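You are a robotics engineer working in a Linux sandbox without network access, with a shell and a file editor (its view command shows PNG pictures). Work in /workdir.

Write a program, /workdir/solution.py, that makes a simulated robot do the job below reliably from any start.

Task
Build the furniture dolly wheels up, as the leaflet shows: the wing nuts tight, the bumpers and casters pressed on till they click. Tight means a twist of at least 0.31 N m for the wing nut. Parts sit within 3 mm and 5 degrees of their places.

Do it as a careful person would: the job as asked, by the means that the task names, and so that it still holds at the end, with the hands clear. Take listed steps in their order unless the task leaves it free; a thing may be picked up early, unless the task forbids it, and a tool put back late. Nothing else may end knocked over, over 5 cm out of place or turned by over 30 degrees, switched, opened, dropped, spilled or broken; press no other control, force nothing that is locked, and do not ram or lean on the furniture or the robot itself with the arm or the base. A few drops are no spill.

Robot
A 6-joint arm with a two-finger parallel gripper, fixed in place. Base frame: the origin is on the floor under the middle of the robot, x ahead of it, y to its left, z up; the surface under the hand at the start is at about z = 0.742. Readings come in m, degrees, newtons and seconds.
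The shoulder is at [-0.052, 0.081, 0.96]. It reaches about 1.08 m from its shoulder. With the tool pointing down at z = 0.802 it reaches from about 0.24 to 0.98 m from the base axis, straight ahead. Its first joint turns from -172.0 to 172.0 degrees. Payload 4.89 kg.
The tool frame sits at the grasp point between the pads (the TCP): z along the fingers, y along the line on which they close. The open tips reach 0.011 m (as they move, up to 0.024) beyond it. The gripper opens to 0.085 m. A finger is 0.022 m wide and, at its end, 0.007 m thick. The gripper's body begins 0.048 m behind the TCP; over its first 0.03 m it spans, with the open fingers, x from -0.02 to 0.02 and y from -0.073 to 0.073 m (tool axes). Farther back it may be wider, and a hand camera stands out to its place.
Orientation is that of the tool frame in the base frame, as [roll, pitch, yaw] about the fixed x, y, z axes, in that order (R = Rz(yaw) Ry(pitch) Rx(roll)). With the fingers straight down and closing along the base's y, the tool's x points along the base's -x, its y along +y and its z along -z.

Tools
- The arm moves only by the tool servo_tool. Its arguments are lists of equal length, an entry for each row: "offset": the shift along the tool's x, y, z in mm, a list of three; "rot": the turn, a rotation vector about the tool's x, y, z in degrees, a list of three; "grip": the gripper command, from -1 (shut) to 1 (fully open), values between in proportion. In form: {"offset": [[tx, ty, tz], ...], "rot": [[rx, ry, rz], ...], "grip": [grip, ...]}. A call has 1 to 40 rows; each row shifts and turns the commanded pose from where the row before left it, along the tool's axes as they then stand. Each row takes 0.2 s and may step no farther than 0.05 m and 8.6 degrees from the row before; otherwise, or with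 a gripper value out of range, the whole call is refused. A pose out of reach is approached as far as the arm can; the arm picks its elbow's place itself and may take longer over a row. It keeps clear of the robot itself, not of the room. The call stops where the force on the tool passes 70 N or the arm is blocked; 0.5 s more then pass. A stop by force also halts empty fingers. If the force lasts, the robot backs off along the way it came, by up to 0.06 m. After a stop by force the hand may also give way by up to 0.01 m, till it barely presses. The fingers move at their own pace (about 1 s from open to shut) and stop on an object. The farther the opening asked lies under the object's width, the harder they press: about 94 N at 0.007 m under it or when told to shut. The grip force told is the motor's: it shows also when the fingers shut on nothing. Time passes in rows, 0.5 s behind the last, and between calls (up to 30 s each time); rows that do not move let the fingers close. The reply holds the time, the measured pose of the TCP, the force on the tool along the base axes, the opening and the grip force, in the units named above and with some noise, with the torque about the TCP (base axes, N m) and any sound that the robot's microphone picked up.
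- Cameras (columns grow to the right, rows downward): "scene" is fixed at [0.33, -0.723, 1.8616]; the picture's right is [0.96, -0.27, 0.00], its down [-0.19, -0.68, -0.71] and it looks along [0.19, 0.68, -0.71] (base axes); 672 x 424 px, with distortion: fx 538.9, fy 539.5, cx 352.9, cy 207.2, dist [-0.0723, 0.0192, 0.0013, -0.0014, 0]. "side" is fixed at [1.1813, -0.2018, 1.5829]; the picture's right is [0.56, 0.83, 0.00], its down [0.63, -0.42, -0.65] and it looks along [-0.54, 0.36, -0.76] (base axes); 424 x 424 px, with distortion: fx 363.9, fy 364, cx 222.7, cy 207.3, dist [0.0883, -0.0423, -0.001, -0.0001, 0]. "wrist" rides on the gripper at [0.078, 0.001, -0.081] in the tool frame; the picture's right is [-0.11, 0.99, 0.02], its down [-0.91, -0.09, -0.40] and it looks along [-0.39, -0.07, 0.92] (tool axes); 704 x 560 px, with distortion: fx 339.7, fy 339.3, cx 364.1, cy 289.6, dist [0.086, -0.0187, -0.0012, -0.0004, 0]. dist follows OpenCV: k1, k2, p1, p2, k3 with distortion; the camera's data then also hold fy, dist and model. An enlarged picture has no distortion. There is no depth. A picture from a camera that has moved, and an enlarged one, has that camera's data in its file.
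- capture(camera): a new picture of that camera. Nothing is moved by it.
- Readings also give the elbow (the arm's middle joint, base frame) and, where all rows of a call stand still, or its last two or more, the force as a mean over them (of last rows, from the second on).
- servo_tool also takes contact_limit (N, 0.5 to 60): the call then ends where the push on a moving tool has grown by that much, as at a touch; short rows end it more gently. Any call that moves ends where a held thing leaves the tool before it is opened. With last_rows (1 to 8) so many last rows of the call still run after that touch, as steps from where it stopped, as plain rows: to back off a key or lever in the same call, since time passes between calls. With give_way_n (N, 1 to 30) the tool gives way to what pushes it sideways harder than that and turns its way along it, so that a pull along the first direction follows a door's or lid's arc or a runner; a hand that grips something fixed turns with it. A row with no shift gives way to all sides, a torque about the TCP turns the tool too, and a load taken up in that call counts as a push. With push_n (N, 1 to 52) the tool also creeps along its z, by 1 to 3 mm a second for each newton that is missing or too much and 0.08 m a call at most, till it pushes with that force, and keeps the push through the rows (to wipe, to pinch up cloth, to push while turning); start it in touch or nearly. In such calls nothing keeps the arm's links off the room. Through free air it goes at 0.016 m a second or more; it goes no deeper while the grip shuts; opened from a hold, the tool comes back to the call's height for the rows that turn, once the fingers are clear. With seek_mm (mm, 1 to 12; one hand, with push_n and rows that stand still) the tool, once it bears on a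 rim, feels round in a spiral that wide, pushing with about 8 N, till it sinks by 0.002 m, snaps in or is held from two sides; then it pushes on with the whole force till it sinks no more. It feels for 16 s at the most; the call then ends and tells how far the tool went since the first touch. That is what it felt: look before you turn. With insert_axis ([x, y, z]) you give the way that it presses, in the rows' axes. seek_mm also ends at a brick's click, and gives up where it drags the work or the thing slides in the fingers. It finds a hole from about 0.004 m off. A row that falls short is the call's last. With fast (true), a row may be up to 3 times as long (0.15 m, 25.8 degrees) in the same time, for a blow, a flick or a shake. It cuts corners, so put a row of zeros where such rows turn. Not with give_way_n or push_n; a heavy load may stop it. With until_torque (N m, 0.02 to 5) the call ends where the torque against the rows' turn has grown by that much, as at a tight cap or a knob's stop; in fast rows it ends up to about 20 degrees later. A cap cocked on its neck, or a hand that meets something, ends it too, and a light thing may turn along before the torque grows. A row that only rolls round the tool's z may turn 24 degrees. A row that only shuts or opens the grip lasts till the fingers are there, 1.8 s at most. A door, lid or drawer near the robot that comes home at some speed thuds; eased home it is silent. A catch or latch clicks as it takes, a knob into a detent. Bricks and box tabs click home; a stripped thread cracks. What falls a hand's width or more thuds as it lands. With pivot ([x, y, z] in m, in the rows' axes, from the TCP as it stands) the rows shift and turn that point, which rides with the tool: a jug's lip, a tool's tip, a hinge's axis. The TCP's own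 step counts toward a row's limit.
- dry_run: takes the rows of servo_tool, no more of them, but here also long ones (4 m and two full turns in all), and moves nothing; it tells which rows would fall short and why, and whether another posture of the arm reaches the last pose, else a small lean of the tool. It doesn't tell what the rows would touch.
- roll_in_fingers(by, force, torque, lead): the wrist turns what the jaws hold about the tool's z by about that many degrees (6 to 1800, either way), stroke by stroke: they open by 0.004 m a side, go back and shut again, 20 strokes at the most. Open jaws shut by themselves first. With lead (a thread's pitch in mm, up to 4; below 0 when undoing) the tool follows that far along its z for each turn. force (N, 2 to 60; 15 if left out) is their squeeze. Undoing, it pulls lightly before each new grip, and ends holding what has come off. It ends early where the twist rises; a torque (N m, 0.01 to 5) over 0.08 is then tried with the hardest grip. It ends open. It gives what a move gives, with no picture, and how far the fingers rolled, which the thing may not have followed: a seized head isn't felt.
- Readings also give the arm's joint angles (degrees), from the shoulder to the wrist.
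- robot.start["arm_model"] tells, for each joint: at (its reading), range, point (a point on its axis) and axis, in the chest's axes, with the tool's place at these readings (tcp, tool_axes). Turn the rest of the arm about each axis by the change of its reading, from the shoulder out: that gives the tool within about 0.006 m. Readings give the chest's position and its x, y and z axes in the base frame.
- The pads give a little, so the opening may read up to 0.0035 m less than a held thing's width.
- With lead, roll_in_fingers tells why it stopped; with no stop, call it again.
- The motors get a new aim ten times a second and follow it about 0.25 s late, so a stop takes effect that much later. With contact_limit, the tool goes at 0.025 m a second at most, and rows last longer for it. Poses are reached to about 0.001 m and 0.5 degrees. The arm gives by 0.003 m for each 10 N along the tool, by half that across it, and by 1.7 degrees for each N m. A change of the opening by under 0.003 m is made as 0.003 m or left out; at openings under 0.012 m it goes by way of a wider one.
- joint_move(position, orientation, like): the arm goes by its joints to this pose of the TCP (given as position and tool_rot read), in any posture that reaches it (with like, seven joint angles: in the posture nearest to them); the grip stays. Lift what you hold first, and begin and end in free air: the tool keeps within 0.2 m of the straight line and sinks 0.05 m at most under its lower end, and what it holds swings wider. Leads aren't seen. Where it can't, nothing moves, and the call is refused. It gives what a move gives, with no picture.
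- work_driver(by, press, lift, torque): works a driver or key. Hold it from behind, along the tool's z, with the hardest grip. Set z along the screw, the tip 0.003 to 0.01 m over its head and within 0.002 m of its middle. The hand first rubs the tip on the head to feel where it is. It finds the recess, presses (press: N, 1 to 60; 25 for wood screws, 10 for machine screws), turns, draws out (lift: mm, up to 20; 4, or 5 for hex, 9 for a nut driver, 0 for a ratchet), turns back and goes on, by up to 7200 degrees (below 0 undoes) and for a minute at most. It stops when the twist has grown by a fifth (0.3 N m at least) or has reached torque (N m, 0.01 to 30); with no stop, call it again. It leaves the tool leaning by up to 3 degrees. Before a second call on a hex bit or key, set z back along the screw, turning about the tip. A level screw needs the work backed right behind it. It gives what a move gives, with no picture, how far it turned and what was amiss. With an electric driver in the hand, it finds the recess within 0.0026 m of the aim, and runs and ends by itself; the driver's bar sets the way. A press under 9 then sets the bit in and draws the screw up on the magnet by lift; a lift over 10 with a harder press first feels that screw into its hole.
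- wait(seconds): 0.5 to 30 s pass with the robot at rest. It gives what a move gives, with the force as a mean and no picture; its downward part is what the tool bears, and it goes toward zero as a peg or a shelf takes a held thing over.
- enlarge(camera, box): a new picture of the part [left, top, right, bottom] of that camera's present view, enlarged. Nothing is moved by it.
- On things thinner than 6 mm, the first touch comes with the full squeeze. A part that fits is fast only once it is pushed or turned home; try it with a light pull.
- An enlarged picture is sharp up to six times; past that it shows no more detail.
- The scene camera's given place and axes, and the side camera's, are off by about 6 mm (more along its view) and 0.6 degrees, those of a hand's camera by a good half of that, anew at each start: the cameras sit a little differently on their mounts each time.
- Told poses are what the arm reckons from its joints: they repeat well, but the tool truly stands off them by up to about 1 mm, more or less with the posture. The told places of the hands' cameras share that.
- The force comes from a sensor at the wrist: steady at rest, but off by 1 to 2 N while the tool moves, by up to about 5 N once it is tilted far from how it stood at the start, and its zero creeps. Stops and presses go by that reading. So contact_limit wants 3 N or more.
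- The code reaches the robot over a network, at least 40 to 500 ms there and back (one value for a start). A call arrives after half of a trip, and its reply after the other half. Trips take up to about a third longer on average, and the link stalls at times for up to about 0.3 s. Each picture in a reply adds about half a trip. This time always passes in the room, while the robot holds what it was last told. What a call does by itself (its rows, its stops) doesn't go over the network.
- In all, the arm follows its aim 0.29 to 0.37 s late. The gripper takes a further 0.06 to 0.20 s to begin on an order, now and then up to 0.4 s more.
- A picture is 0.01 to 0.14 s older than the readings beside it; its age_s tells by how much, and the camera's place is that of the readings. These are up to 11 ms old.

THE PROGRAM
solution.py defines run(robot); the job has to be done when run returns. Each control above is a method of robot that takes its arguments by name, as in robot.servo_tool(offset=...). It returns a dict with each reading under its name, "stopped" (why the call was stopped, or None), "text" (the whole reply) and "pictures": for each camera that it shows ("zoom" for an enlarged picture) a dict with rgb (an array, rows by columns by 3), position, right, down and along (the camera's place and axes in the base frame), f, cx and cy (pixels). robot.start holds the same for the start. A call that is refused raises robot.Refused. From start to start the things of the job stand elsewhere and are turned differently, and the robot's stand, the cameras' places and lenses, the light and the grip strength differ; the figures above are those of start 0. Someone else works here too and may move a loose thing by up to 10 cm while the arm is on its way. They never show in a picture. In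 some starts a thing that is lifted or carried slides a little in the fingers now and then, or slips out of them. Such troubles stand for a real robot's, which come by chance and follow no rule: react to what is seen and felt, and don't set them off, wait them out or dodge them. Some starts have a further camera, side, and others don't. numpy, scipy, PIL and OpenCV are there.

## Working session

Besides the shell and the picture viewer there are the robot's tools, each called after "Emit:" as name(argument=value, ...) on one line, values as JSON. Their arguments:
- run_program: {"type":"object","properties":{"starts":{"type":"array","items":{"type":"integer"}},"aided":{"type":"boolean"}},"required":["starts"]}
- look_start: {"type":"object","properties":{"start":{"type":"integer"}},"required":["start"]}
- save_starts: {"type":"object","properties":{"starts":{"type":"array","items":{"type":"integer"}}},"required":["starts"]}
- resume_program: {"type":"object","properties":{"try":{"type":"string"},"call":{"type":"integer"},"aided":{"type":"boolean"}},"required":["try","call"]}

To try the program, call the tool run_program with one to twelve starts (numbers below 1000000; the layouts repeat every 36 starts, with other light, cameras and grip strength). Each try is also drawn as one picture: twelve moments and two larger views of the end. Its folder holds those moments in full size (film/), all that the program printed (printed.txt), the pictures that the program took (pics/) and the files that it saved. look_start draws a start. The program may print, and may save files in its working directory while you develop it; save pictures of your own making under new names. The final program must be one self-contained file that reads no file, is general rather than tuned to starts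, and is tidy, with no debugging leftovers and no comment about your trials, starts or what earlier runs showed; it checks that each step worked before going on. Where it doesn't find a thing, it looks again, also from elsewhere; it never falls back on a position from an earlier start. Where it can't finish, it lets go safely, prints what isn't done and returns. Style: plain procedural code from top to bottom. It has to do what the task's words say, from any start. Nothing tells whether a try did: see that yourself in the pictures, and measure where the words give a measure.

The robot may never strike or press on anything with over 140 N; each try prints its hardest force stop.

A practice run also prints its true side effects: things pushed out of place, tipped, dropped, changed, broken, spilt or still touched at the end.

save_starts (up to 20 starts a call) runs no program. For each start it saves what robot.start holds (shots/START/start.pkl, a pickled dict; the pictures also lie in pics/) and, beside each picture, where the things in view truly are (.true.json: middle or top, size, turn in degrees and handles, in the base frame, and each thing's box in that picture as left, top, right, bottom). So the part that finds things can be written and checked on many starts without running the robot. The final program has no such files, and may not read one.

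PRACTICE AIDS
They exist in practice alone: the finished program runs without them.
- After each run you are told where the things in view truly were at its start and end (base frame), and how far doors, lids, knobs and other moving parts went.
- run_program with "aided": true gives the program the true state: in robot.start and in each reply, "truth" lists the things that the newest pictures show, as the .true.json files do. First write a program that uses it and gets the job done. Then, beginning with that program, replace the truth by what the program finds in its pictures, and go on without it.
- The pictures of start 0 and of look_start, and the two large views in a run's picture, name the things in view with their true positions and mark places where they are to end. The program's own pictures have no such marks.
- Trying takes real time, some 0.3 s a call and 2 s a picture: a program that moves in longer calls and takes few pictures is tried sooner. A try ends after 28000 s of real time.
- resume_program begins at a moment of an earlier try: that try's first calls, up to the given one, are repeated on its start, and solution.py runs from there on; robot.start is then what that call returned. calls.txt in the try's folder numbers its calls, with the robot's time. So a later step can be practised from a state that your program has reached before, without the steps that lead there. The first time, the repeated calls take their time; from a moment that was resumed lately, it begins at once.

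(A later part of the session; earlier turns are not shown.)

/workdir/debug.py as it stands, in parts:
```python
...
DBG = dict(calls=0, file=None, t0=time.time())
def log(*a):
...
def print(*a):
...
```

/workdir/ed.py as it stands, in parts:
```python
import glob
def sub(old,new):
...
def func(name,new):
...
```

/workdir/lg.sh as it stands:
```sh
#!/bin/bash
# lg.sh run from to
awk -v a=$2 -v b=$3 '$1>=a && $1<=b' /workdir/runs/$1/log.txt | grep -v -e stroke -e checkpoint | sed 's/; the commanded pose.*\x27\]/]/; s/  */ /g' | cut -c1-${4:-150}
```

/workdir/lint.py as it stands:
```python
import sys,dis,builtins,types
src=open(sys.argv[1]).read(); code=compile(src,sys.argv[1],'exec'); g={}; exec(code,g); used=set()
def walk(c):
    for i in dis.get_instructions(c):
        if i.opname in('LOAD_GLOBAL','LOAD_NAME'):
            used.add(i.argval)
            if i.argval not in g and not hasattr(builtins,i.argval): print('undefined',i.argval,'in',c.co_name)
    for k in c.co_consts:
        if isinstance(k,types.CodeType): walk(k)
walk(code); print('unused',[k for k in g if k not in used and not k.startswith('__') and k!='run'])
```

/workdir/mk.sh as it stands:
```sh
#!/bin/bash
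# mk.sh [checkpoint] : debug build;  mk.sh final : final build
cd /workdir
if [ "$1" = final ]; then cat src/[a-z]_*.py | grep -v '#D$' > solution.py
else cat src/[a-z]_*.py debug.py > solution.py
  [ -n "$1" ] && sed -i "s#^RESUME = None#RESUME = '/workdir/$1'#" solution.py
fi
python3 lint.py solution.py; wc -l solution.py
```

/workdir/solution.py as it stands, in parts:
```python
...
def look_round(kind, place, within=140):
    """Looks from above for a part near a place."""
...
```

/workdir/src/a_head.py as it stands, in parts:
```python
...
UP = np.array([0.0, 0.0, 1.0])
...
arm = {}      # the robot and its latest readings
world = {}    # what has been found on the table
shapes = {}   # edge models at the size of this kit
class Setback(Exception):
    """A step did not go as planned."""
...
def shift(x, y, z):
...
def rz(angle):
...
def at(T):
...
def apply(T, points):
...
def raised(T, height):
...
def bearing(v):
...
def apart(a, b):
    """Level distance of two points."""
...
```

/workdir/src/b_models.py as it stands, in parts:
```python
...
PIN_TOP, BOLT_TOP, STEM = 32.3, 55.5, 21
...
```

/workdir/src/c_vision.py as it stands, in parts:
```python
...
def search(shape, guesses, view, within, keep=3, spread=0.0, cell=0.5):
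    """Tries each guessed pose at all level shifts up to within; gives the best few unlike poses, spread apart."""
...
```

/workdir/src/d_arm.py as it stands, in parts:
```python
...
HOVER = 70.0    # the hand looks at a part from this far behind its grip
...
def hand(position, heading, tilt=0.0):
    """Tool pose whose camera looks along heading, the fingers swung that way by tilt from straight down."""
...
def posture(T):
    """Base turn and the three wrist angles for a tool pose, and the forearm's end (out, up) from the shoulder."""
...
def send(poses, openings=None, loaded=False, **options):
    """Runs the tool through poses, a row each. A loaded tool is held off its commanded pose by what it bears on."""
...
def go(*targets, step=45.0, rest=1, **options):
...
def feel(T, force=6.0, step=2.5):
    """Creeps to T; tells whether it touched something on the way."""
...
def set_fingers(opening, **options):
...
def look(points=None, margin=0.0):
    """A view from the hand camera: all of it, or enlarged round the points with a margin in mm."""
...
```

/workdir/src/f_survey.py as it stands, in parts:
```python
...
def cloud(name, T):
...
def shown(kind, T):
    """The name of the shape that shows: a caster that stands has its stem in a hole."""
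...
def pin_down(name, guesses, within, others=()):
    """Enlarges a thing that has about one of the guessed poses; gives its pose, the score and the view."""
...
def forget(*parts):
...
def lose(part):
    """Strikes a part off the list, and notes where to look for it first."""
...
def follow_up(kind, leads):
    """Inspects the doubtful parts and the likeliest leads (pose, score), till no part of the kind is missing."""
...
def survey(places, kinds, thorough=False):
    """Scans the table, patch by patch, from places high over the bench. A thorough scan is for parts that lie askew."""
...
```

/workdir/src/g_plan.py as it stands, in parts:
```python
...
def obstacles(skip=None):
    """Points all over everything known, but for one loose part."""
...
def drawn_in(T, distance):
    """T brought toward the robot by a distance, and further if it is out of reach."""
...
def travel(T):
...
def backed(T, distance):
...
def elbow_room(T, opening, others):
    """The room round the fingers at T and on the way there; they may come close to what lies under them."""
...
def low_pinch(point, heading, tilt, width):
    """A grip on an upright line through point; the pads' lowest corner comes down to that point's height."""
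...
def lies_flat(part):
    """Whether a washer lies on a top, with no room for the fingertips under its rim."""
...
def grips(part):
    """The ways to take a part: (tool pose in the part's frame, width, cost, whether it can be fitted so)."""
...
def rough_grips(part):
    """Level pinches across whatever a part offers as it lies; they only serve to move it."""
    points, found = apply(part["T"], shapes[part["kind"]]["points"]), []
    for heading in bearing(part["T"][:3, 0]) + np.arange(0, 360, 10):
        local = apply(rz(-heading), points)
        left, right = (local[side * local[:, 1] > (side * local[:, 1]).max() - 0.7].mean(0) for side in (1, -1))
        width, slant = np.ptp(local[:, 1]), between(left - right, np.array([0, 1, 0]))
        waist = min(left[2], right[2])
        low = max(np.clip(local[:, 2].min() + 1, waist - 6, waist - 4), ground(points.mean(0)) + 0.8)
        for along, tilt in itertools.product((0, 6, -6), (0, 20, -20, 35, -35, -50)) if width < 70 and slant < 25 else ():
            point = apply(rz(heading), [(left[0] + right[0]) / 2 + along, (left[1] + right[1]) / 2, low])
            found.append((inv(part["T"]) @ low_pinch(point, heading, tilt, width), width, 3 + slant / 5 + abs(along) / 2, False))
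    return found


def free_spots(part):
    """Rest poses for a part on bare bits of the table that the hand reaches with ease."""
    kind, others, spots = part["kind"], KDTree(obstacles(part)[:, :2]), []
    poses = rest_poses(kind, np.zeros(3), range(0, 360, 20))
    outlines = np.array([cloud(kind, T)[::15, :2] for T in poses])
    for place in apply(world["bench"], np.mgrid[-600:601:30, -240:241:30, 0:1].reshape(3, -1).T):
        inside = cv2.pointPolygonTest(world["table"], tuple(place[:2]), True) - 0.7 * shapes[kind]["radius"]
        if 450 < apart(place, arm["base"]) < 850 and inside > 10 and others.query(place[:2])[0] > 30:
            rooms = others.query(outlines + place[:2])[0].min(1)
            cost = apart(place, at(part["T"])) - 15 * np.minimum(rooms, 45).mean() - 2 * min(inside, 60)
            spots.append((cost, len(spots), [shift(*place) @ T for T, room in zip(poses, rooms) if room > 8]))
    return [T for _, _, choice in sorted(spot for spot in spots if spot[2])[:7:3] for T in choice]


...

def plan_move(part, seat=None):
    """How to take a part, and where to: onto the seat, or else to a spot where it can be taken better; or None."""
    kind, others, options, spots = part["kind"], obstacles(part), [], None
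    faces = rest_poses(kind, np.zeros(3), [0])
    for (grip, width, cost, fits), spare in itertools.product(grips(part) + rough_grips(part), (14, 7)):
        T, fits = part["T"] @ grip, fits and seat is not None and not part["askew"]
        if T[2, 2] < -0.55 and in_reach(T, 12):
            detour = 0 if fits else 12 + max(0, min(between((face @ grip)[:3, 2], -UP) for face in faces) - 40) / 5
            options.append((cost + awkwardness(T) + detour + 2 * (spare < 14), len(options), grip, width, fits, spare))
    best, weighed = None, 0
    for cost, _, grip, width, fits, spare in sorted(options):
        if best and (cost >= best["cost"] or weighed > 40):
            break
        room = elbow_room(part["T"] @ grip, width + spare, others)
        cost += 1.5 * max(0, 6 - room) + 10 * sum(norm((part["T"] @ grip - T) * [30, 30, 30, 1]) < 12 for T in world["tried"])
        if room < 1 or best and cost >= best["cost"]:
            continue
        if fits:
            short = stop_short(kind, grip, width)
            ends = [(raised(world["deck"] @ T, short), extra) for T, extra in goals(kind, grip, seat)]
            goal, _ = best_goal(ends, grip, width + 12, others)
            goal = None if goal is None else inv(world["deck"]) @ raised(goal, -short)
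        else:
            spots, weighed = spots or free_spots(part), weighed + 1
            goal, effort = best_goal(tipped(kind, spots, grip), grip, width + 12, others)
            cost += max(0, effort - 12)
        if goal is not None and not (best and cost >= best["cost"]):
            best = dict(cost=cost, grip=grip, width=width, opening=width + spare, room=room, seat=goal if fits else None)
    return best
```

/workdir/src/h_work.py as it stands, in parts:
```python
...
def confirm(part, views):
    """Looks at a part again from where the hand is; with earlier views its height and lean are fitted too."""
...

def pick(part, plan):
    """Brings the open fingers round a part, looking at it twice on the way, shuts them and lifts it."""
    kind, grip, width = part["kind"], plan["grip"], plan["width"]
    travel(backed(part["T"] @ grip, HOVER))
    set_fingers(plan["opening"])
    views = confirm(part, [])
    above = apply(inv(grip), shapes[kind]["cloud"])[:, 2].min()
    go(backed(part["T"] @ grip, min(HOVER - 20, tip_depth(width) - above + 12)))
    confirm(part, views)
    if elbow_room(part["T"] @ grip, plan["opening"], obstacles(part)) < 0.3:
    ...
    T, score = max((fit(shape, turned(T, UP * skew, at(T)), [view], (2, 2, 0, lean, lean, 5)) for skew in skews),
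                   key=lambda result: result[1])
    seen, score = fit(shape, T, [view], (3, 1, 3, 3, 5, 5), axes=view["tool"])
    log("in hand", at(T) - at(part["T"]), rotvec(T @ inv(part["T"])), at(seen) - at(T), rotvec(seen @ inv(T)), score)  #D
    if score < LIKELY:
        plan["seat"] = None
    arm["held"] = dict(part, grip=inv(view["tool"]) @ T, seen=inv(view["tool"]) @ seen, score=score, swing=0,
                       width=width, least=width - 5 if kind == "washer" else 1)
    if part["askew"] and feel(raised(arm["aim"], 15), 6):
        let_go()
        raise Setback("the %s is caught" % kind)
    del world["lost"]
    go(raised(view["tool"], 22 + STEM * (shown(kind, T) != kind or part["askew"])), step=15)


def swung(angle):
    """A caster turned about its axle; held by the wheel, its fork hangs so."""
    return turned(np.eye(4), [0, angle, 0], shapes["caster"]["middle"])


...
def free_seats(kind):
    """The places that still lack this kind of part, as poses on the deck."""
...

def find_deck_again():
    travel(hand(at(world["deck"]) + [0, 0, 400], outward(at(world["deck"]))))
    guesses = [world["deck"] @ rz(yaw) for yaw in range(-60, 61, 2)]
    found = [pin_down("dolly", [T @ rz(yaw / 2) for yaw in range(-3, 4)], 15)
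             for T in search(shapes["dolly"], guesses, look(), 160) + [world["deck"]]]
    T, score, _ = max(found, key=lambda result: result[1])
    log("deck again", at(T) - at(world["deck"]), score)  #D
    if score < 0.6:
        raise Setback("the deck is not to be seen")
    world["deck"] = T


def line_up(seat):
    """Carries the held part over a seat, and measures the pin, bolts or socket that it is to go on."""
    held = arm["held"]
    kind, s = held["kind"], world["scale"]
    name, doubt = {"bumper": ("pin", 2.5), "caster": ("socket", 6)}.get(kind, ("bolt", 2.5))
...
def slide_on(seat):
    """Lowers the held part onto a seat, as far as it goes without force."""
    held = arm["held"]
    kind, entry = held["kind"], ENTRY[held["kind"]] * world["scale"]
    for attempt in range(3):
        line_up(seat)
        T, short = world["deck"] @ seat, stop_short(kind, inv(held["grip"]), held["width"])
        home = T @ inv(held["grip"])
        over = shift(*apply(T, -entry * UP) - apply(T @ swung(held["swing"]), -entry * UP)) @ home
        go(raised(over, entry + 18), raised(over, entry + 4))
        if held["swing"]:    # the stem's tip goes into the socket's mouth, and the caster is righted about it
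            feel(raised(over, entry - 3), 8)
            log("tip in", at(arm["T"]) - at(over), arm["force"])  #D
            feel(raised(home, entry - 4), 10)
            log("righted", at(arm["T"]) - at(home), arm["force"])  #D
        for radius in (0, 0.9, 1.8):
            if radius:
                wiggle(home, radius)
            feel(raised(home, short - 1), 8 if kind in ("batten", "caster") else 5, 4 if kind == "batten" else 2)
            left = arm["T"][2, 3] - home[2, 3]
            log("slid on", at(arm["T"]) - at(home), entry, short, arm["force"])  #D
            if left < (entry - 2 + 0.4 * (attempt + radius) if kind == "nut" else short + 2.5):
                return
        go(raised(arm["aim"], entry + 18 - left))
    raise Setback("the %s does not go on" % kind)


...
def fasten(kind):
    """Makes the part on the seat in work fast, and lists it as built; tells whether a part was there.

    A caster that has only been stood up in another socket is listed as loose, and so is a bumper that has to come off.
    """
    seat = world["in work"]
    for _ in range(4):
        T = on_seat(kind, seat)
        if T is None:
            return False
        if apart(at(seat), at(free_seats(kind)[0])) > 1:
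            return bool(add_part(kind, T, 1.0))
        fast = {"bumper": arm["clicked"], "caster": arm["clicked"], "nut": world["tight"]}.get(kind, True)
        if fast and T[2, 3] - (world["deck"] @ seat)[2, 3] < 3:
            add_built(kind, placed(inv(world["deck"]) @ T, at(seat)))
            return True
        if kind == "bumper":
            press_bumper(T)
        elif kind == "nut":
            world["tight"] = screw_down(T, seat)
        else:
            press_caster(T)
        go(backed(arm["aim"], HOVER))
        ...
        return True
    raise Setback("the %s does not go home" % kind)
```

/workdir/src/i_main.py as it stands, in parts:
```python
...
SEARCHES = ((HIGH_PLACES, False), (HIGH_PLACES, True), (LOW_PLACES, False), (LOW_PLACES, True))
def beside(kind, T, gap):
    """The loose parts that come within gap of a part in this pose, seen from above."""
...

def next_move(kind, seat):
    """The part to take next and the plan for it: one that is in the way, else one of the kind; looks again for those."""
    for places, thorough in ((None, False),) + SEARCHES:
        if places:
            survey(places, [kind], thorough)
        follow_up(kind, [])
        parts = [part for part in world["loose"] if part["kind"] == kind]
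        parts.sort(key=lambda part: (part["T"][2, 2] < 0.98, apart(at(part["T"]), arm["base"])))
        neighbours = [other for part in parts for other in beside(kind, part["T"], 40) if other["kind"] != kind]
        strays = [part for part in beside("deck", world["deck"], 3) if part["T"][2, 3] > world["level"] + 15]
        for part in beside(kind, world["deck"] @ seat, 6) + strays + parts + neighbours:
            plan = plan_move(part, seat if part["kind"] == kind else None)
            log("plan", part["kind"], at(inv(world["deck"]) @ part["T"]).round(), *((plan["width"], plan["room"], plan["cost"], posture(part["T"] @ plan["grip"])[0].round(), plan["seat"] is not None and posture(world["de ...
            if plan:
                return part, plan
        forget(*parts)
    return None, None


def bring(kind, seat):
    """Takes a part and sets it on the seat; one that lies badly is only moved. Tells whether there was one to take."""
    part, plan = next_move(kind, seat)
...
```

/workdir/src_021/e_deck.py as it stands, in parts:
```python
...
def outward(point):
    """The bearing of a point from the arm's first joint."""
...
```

View /workdir/v/a.png

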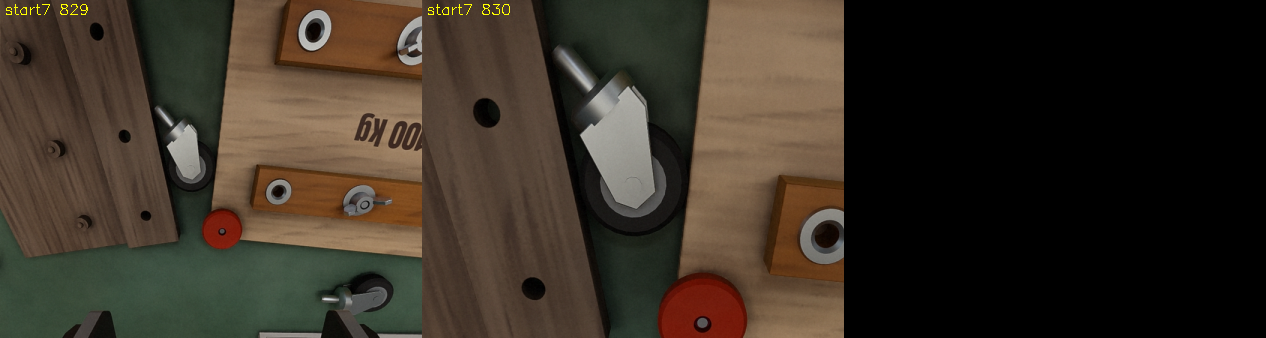

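```bash
cd /workdir && cat >> src/g_plan.py <<'EOF'


def plan_drag(part):
    """How the shut fingertips, set on its top, can draw a part out of a nook into the open; or None."""
    points, others = cloud(part["kind"], part["T"]), obstacles(part)
    crown = points[points[:, 2] > points[:, 2].max() - 4]
    top = np.r_[min(crown, key=lambda point: apart(point, points.mean(0)))[:2], points[:, 2].max()]
    walls = KDTree(others[others[:, 2] > points[:, 2].min() + 2.5])

    def crowding(way, reach):
        return np.mean(np.maximum(0, reach - walls.query(points + way)[0]) ** 2)

    ways = [apply(rz(angle), [length, 0, 0]) for angle in range(0, 360, 10) for length in (20, 40, 60)]
    ways = [way for way in ways if crowding(way, 30) < 0.8 * crowding(0, 30) and table_room(top + way) > 25
            and all(crowding(share * way, 5) < 1.3 * crowding(0, 5) + 0.05 for share in np.linspace(0.1, 1, 7))]
    poses = [low_pinch(top, heading, tilt, 0) for heading in range(0, 360, 15) for tilt in (0, 15, -15, 35, -35)]
    poses = [T for T in sorted(poses, key=awkwardness) if not tried(T) and elbow_room(T, 0, others) > 1]
    for way, T in itertools.product(sorted(ways, key=lambda way: crowding(way, 30) + norm(way) / 4)[:20], poses):
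        if all(elbow_room(shift(*share * way) @ T, 0, others) > 1 for share in (1, 0.7, 0.35)):
            return dict(grip=inv(part["T"]) @ T, way=way)
    return None
EOF
python3 - <<'EOF'
from ed import *
sub('''def free_spots(part):''','''def table_room(point):
    """How far a point lies inside the part of the table on which things were seen to stand."""
    return cv2.pointPolygonTest(world["table"], tuple(point[:2]), True)


def free_spots(part):''')
sub('''inside = cv2.pointPolygonTest(world["table"], tuple(place[:2]), True) - 0.7''','''inside = table_room(place) - 0.7''')
sub('''def plan_move(part, seat=None):''','''def tried(T):
    """How often the hand has been in about this pose since it last took a part."""
    return sum(norm((T - before) * [30, 30, 30, 1]) < 12 for before in world["tried"])


def plan_move(part, seat=None):''')
sub('''10 * sum(norm((part["T"] @ grip - T) * [30, 30, 30, 1]) < 12 for T in world["tried"])''','''10 * tried(part["T"] @ grip)''')
sub('''itertools.product(grips(part) + rough_grips(part), (14, 7))''','''itertools.product(grips(part) + rough_grips(part), (14, 7))''')
sub('''def swung(angle):''','''def drag(part, plan):
    """Sets the shut fingertips lightly on a part and draws it along."""
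    travel(backed(part["T"] @ plan["grip"], HOVER))
    confirm(part, [])
    set_fingers(0)
    lose(part)
    top = part["T"] @ plan["grip"]
    if feel(raised(top, 3), 6, 5) or not feel(raised(top, -6), 4, 1.5):
        raise Setback("the fingertips missed the %s" % part["kind"])
    send([raised(arm["aim"], -1.5)] * 2, loaded=True)
    go(shift(*plan["way"]) @ arm["aim"], step=4, loaded=True, contact_limit=10)
    log("dragged", at(arm["T"]) - at(top), plan["way"], arm["force"])  #D
    go(backed(arm["aim"], HOVER))


def swung(angle):''')
func('next_move','''
def next_move(kind, seat):
    """The part to move next and the plan for it: one that is in the way, else one of the kind; looks again for those."""
    for places, thorough in ((None, False),) + SEARCHES:
        if places:
            survey(places, [kind], thorough)
        follow_up(kind, [])
        parts = [part for part in world["loose"] if part["kind"] == kind]
        parts.sort(key=lambda part: (part["T"][2, 2] < 0.98, apart(at(part["T"]), arm["base"])))
        neighbours = [other for part in parts for other in beside(kind, part["T"], 40) if other["kind"] != kind]
        strays = [part for part in beside("deck", world["deck"], 3) if part["T"][2, 3] > world["level"] + 15]
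        groups = beside(kind, world["deck"] @ seat, 6) + strays, parts + neighbours
        for group, lift in itertools.product(groups, (True, False)):
            for part in group:
                plan = plan_move(part, seat if part["kind"] == kind else None) if lift else plan_drag(part)
                log("plan", part["kind"], at(inv(world["deck"]) @ part["T"]).round(), *((plan["width"], plan["room"], plan["cost"], posture(part["T"] @ plan["grip"])[0].round(), plan["seat"] is not None and posture(world["deck"] @ plan["seat"] @ plan["grip"])[0].round()) if plan and lift else [plan and plan["way"], lift]))  #D
                if plan:
                    return part, plan
        forget(*parts)
    return None, None
''')
sub('''    pick(part, plan)
    world["tried"].clear()''','''    if "way" in plan:
        drag(part, plan)
        return True
    pick(part, plan)
    world["tried"].clear()''')
sub('''    points, found = apply(part["T"], shapes[part["kind"]]["points"]), []
    for heading in bearing(part["T"][:3, 0]) + np.arange(0, 360, 10):''','''    points, found = apply(part["T"], shapes[part["kind"]]["points"]), []
    for heading in () if lies_flat(part) else bearing(part["T"][:3, 0]) + np.arange(0, 360, 10):''')
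sub('''            if left < (entry - 2 + 0.4 * (attempt + radius) if kind == "nut" else short + 2.5):
                return
        go(raised(arm["aim"], entry + 18 - left))
''','''            if arm["clicked"] or left < (entry - 2 + 0.4 * (attempt + radius) if kind == "nut" else short + 2.5):
                return
        if feel(raised(arm["aim"], entry + 18 - left), 5, 4):    # it does not come off again, so it has found its way
            feel(raised(home, left), 15)
            return
''')
EOF
cat >> exp/t19.py <<'EOF'
t=time.time(); p=plan_drag(part); print(p and (D[:3,:3]@p['way'],posture(part['T']@p['grip'])[0]),time.time()-t)
part['T']=shift(*p['way'])@part['T']; plan=plan_move(part,free_seats(part['kind'])[0]); print(plan and (plan['width'],plan['room'],plan['cost']))
EOF
python3 exp/t19.py 039_start7 900 219 14 | tail -3;  python3 exp/t19.py 039_start4 455 69 28 | tail -8
```

```text
None 1.3600177764892578
(array([  0.16, -60.  ,   0.  ]), array([30.17, -0.  , -0.  ,  0.17])) 1.1287424564361572
(np.float64(29.549997982089543), np.float64(2.7400229553933855), np.float64(22.15752080351234))
[[-0.31, 0.05, 0.95, 108.58], [0.95, 0.01, 0.31, 173.45], [0.0, 1.0, -0.05, 16.54]] [347.26 -10.49   0.  ]
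(20.1, 16.1, 50, 14, [12.0, -2.0, 2.0, 56.0])
(20.1, 16.1, 50, 14, [12.0, -2.0, 2.0, -124.0])
(19.7, 15.7, 50, 14, [12.0, -2.0, 2.0, 41.0])
(19.7, 15.7, 50, 14, [12.0, -2.0, 2.0, -139.0])
(np.float64(50.22121400865189), np.float64(12.673115183909545), np.float64(2.1202141363526703), array([  12.,   -2.,    2., -139.])) 0.2756962776184082
None 1.0755043029785156Traceback (most recent call last):
  File "/workdir/exp/t19.py", line 12, in <module>
    part['T']=shift(*p['way'])@part['T']; plan=plan_move(part,free_seats(part['kind'])[0]); print(plan and (plan['width'],plan['room'],plan['cost']))
                     ~^^^^^^^
TypeError: 'NoneType' object is not subscriptable
```

```bash
cd /workdir && python3 - <<'EOF'
from ed import *
sub('''        if feel(raised(arm["aim"], entry + 18 - left), 5, 4):    # it does not come off again, so it has found its way
''','''        go(raised(arm["aim"], 1), loaded=True)
        if feel(raised(arm["aim"], entry + 17 - left), 6, 4):    # it does not come off again, so it has found its way
''')
sub('''        if apart(at(seat), at(free_seats(kind)[0])) > 1:
''','''        if apart(at(seat), at(free_seats(kind)[0])) > 1 and not arm["clicked"]:
''')
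sub('''    if part["askew"] and feel(raised(arm["aim"], 15), 6):
''','''    hemmed = part["askew"] or shown(kind, T) != kind
    if hemmed and feel(raised(arm["aim"], 15), 6, 4):
''')
sub('''22 + STEM * (shown(kind, T) != kind or part["askew"])''','''22 + STEM * hemmed''')
func('find_deck_again','''
def find_deck_again():
    """Looks for the deck round its last place: from above, then from higher up and farther round."""
    place = at(world["deck"])
    for height, within, widest in ((400, 160, 60), (560, 330, 90)):
        travel(drawn_in(hand(place + height * UP, outward(place)), 0))
        guesses = [world["deck"] @ rz(yaw) for yaw in range(-widest, widest + 1, 2)]
        found = [pin_down("dolly", [T @ rz(yaw / 2) for yaw in range(-3, 4)], 15)
                 for T in search(shapes["dolly"], guesses, look(), within) + [world["deck"]]]
        T, score, _ = max(found, key=lambda result: result[1])
        log("deck again", at(T) - at(world["deck"]), score)  #D
        if score > 0.6:
            world["deck"] = T
            return
    raise Setback("the deck is not to be seen")
''')
EOF
ls runs/039_start4/ck4*.pkl runs/039_start7/ck8*.pkl | xargs -n1 basename | tr '\n' ' '
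cat >> debug.py <<'EOF'

UNTIL = 10 ** 9
_checkpoint = checkpoint
def checkpoint():
    _checkpoint()
    if DBG["calls"] > UNTIL and not DBG.get("over"): DBG["over"] = 1; raise Setback("debug end")
EOF
```

```text
ck403.pkl ck425.pkl ck436.pkl ck441.pkl ck455.pkl ck471.pkl ck487.pkl ck499.pkl ck806.pkl ck817.pkl ck822.pkl ck842.pkl ck847.pkl ck880.pkl 
```

```bash
cd /workdir && ./mk.sh runs/039_start4/ck441.pkl && echo 'UNTIL = 540' >> solution.py
```

```text
unused []
1975 solution.py
```

Emit:
resume_program(try="039_start4", call=441)

```text
start 4: the program ran to its end; ended at 669 s after 115 calls; force stops 0; side effects: none; picture: runs/040_start4/film.png
truly, at the start (base frame, m): caster batten middle [0.473, 0.587, 0.751], turned -148.0 degrees; caster batten middle [0.358, 0.617, 0.751], turned 22.0 degrees; washer middle [0.659, -0.036, 0.759], turned -57.0 degrees; washer middle [0.727, 0.008, 0.759], turned -57.0 degrees; washer middle [0.794, 0.051, 0.759], turned -57.0 degrees; washer middle [0.861, 0.095, 0.759], turned -57.0 degrees; corner bumper middle [0.278, 0.707, 0.746], turned 134.0 degrees; wing nut middle [0.653, -0.132, 0.749], turned -163.0 degrees; caster middle [0.855, -0.11, 0.754], turned -25.0 degrees; corner bumper middle [0.642, 0.761, 0.746], turned 124.0 degrees; wing nut middle [0.892, 0.046, 0.757], turned -105.0 degrees; caster middle [0.952, -0.058, 0.754], turned -30.0 degrees; corner bumper middle [0.164, 0.663, 0.746], turned -134.0 degrees; wing nut middle [0.712, -0.175, 0.749], turned -176.0 degrees; caster middle [0.908, 0.232, 0.754], turned -41.0 degrees; corner bumper middle [0.522, 0.786, 0.746], turned 81.0 degrees
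truly, at the end (base frame, m): caster batten middle [0.528, 0.292, 0.769], turned 123.0 degrees; caster batten middle [0.632, 0.36, 0.769], turned -57.0 degrees; washer middle [0.606, 0.4, 0.781], turned -31.0 degrees; washer middle [0.501, 0.332, 0.781], turned -27.0 degrees; washer middle [0.658, 0.319, 0.781], turned -27.0 degrees; washer middle [0.553, 0.251, 0.781], turned -49.0 degrees; corner bumper middle [0.77, 0.238, 0.764], turned 87.0 degrees; wing nut middle [0.653, -0.132, 0.749], turned -163.0 degrees; caster middle [0.855, -0.11, 0.754], turned -25.0 degrees; corner bumper middle [0.577, 0.535, 0.764], turned 115.0 degrees; wing nut middle [0.892, 0.046, 0.757], turned -105.0 degrees; caster middle [0.952, -0.058, 0.754], turned -30.0 degrees; corner bumper middle [0.39, 0.413, 0.764], turned 78.0 degrees; wing nut middle [0.712, -0.175, 0.749], turned -176.0 degrees; caster middle [0.908, 0.232, 0.754], turned -41.0 degrees; corner bumper middle [0.583, 0.117, 0.764], turned 34.0 degrees
554 2 Giving up: debug end.
556 2 Not done: 4 x nut, 4 x caster.
```

```bash
cd /workdir && ./lg.sh 040_start4 0 9999 150 | grep -e plan -e dragged -e gripped -e '##' -e '!' | head -30;  ./mk.sh runs/039_start7/ck822.pkl && echo 'UNTIL = 900' >> solution.py
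```

```text
445 525s plan washer [69. 28. 18.] 30.13 2.16 25.61 [ 16. -11. -4. 161.] [25. 12. 1. -3.]
454 542s ! ['stopped in row 1: the held thing left the tool] [641.2 284.1 783.3] [-2.6 1.1 7.8]
454 542s gripped washer 22.8 30.13 0.0 [0.9 0.6 1.9]
454 542s ## Trying again: the fingers did not shut on the washer.
461 554s plan washer [66. 27. 18.] 30.13 2.27 18.22 [ 16. -21. -5. -13.] [ 25. -22. 1. 1.]
466 561s ## Trying again: there is no room for the fingers.
468 566s plan washer [67. 27. 18.] 30.13 2.33 22.16 [ 17. -21. -7. -17.] [ 25. -22. -1. -3.]
477 577s gripped washer 27.6 30.13 32.3 [ 0.5 -0. 0. ]
491 591s plan washer [347. -51. 20.] 30.13 13.64 0.0 [-11. 0. 0. 1.] [23. 0. 0. 5.]
498 601s gripped washer 30.0 30.13 46.3 [-0.4 -0.6 0.4]
512 616s plan washer [347. 29. 20.] 30.13 13.64 0.0 [-7. 0. -0. 5.] [17. 0. 0. -1.]
519 626s gripped washer 30.0 30.13 52.4 [-0.2 -0.1 0. ]
533 641s plan washer [347. 110. 20.] 30.13 12.56 0.0 [-3. 0. -0. -6.] [13. 0. 0. -0.]
540 651s gripped washer 28.8 30.13 45.5 [0.1 0.1 0.3]
554 665s ## Giving up: debug end.
556 669s ## Not done: 4 x nut, 4 x caster.
unused []
1975 solution.py
```

Emit:
resume_program(try="039_start7", call=822)

```text
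start 7: the program ran to its end; ended at 1438 s after 90 calls; force stops 0; side effects: none; picture: runs/041_start7/film.png
truly, at the start (base frame, m): caster batten middle [0.07, 0.645, 0.749], turned 57.0 degrees; caster batten middle [-0.025, 0.692, 0.749], turned 52.0 degrees; washer middle [0.462, 0.178, 0.757], turned -53.0 degrees; washer middle [0.505, 0.239, 0.757], turned -47.0 degrees; washer middle [0.548, 0.299, 0.757], turned 141.0 degrees; washer middle [0.591, 0.359, 0.757], turned -41.0 degrees; corner bumper middle [-0.126, 0.665, 0.745], turned -60.0 degrees; wing nut middle [0.732, 0.371, 0.748], turned -174.0 degrees; caster middle [0.213, 0.347, 0.752], turned 145.0 degrees; corner bumper middle [-0.124, 0.766, 0.745], turned 126.0 degrees; wing nut middle [0.684, 0.198, 0.748], turned 1.0 degrees; caster middle [0.45, 0.278, 0.773], turned -35.0 degrees; corner bumper middle [-0.017, 0.889, 0.745], turned 22.0 degrees; wing nut middle [0.62, 0.559, 0.748], turned -4.0 degrees; caster middle [0.741, 0.274, 0.752], turned -159.0 degrees; corner bumper middle [0.09, 0.92, 0.745], turned 158.0 degrees
truly, at the end (base frame, m): caster batten middle [0.347, 0.56, 0.766], turned 130.0 degrees; caster batten middle [0.259, 0.486, 0.766], turned 130.0 degrees; washer middle [0.287, 0.452, 0.777], turned -150.0 degrees; washer middle [0.32, 0.594, 0.777], turned 9.0 degrees; washer middle [0.231, 0.52, 0.777], turned 173.0 degrees; washer middle [0.376, 0.525, 0.777], turned -17.0 degrees; corner bumper middle [0.487, 0.464, 0.762], turned -131.0 degrees; wing nut middle [0.231, 0.52, 0.788], turned 171.0 degrees; caster middle [0.425, 0.466, 0.791], turned -50.0 degrees; corner bumper middle [0.329, 0.332, 0.762], turned 66.0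 degrees; wing nut middle [0.319, 0.594, 0.788], turned -81.0 degrees; caster middle [0.683, 0.458, 0.752], turned 80.0 degrees; corner bumper middle [0.278, 0.714, 0.762], turned -8.0 degrees; wing nut middle [0.376, 0.526, 0.788], turned -25.0 degrees; caster middle [0.741, 0.274, 0.752], turned -159.0 degrees; corner bumper middle [0.121, 0.582, 0.762], turned 157.0 degrees
910 0 Giving up: debug end.
912 0 Not done: 3 x caster.
```

```bash
cd /workdir && ./lg.sh 041_start7 0 9999 150 | grep -e plan -e dragged -e gripped -e '##' -e '!' | head -30;  ./mk.sh runs/033_start7/ck422.pkl && cat >> solution.py <<'EOF'


def build():
    for k, tilt in enumerate((0, 0, 15, 35, -15, 0)):
        part = [p for p in world["loose"] if lies_flat(p)][0]; p = at(part["T"])
        way = apply(rz(outward(p) + 180 * k), [30, 0, 0])
        log("TRIAL", p, way)
        drag(part, dict(grip=inv(part["T"]) @ low_pinch(p + 2 * UP, outward(p), tilt, 0), way=way))
        look_round(*world.pop("lost"))
EOF
```

```text
830 1293s plan caster [219. 14. 15.] None True
830 1293s plan caster [219. 14. 15.] [-46. -38.6 0. ] False
837 1313s dragged [-44.7 -38.1 -2.5] [-46. -38.6 0. ] [1.1 1. 6.5]
845 1318s plan caster [ 83. -194. 15.] 46.17 11.17 2.5 [ 48. -1. -1. 149.] [ 85. -90. -55. -25.]
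852 1334s gripped caster 45.5 46.17 71.0 [-0.2 0.6 -0.2]
868 1362s plan caster [-118. -58. 42.] 25.86 24.03 0.07 [65. -1. -0. 14.] [39. 0. 0. 89.]
875 1374s gripped caster 26.0 25.86 74.7 [0. 0.3 0.7]
886 1390s ! ['heard: snap'] [425.3 464.9 817.9] [-4. -6.8 23.9]
893 1400s plan caster [221. -45. 15.] 9.23 1.8 26.61 [ 38. 15. -25. 129.] False
900 1417s gripped caster 9.2 9.23 74.7 [-0.1 -0.1 -0.9]
910 1433s ## Giving up: debug end.
912 1438s ## Not done: 3 x caster.
unused []
1975 solution.py
```

Emit:
resume_program(try="033_start7", call=422)

```text
start 7: the program ran to its end; ended at 650 s after 77 calls; force stops 0; side effects: none; picture: runs/042_start7/film.png
truly, at the start (base frame, m): caster batten middle [0.07, 0.645, 0.749], turned 57.0 degrees; caster batten middle [-0.025, 0.692, 0.749], turned 52.0 degrees; washer middle [0.462, 0.178, 0.757], turned -53.0 degrees; washer middle [0.505, 0.239, 0.757], turned -47.0 degrees; washer middle [0.548, 0.299, 0.757], turned 141.0 degrees; washer middle [0.591, 0.359, 0.757], turned -41.0 degrees; corner bumper middle [-0.126, 0.665, 0.745], turned -60.0 degrees; wing nut middle [0.732, 0.371, 0.748], turned -174.0 degrees; caster middle [0.213, 0.347, 0.752], turned 145.0 degrees; corner bumper middle [-0.124, 0.766, 0.745], turned 126.0 degrees; wing nut middle [0.684, 0.198, 0.748], turned 1.0 degrees; caster middle [0.45, 0.278, 0.773], turned -35.0 degrees; corner bumper middle [-0.017, 0.889, 0.745], turned 22.0 degrees; wing nut middle [0.62, 0.559, 0.748], turned -4.0 degrees; caster middle [0.741, 0.274, 0.752], turned -159.0 degrees; corner bumper middle [0.09, 0.92, 0.745], turned 158.0 degrees
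truly, at the end (base frame, m): caster batten middle [0.347, 0.56, 0.766], turned 130.0 degrees; caster batten middle [0.259, 0.486, 0.766], turned 130.0 degrees; washer middle [0.656, 0.425, 0.738], turned -40.0 degrees; washer middle [0.505, 0.239, 0.757], turned -47.0 degrees; washer middle [0.548, 0.299, 0.757], turned 141.0 degrees; washer middle [0.591, 0.359, 0.757], turned -41.0 degrees; corner bumper middle [0.12, 0.581, 0.762], turned 43.0 degrees; wing nut middle [0.732, 0.371, 0.748], turned -174.0 degrees; caster middle [0.213, 0.347, 0.752], turned 145.0 degrees; corner bumper middle [0.487, 0.464, 0.762], turned 76.0 degrees; wing nut middle [0.684, 0.198, 0.748], turned 1.0 degrees; caster middle [0.45, 0.278, 0.773], turned -35.0 degrees; corner bumper middle [0.329, 0.332, 0.762], turned -38.0 degrees; wing nut middle [0.62, 0.559, 0.748], turned -4.0 degrees; caster middle [0.741, 0.274, 0.752], turned -159.0 degrees; corner bumper middle [0.277, 0.713, 0.762], turned 147.0 degrees
499 0 Not done: 4 x washer, 4 x nut, 4 x caster.
```

```bash
cd /workdir && ./lg.sh 042_start7 0 9999 150 | grep -e TRIAL -e dragged -e '##' -e '!' | head -30
```

```text
422 527s TRIAL [655.6 427. 737.2] [24.4 17.5 0. ]
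429 541s dragged [24.6 17.2 0.2] [24.4 17.5 0. ] [-0.9 -1.5 5.2]
435 546s TRIAL [680.4 444.4 737.2] [-24.4 -17.5 0. ]
442 560s dragged [-24. -17.4 0.2] [-24.4 -17.5 0. ] [0.4 0.1 0.5]
447 566s TRIAL [656.2 427.2 737.2] [24.4 17.5 0. ]
454 580s dragged [24.4 17.6 -0.1] [24.4 17.5 0. ] [-1.4 -0.7 4.3]
460 585s TRIAL [679.9 443.7 737.2] [-24.4 -17.5 0. ]
467 600s dragged [-25.3 -17.8 0.1] [-24.4 -17.5 0. ] [1.2 1.5 2.3]
472 606s TRIAL [655.7 426.3 737.2] [24.4 17.5 0. ]
479 620s dragged [24.8 17.5 -0.1] [24.4 17.5 0. ] [-1.3 -0.8 3.8]
485 625s TRIAL [678.7 442.5 737.2] [-24.4 -17.5 0. ]
492 639s dragged [-23.2 -17.9 0.2] [-24.4 -17.5 0. ] [0.7 1.1 4.2]
499 650s ## Not done: 4 x washer, 4 x nut, 4 x caster.
```

```bash
cd /workdir && ls && cat mk.sh && wc -l src/* && ./mk.sh && tail -5 solution.py
```

```text
debug.py
ed.py
exp
lg.sh
lint.py
mk.sh
mont.py
pics
pm.py
runs
sb.sh
shots
solution.py
src
src_021
start0
tr.sh
v
#!/bin/bash
# mk.sh [checkpoint] : debug build;  mk.sh final : final build
cd /workdir
if [ "$1" = final ]; then cat src/[a-z]_*.py | grep -v '#D$' > solution.py
else cat src/[a-z]_*.py debug.py > solution.py
  [ -n "$1" ] && sed -i "s#^RESUME = None#RESUME = '/workdir/$1'#" solution.py
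fi
python3 lint.py solution.py; wc -l solution.py
   98 src/a_head.py
  169 src/b_models.py
  195 src/c_vision.py
  173 src/d_arm.py
   88 src/e_deck.py
  353 src/f_survey.py
  286 src/g_plan.py
  401 src/h_work.py
  138 src/i_main.py
 1901 total
unused []
1975 solution.py
UNTIL = 10 ** 9
_checkpoint = checkpoint
def checkpoint():
    _checkpoint()
    if DBG["calls"] > UNTIL and not DBG.get("over"): DBG["over"] = 1; raise Setback("debug end")
```

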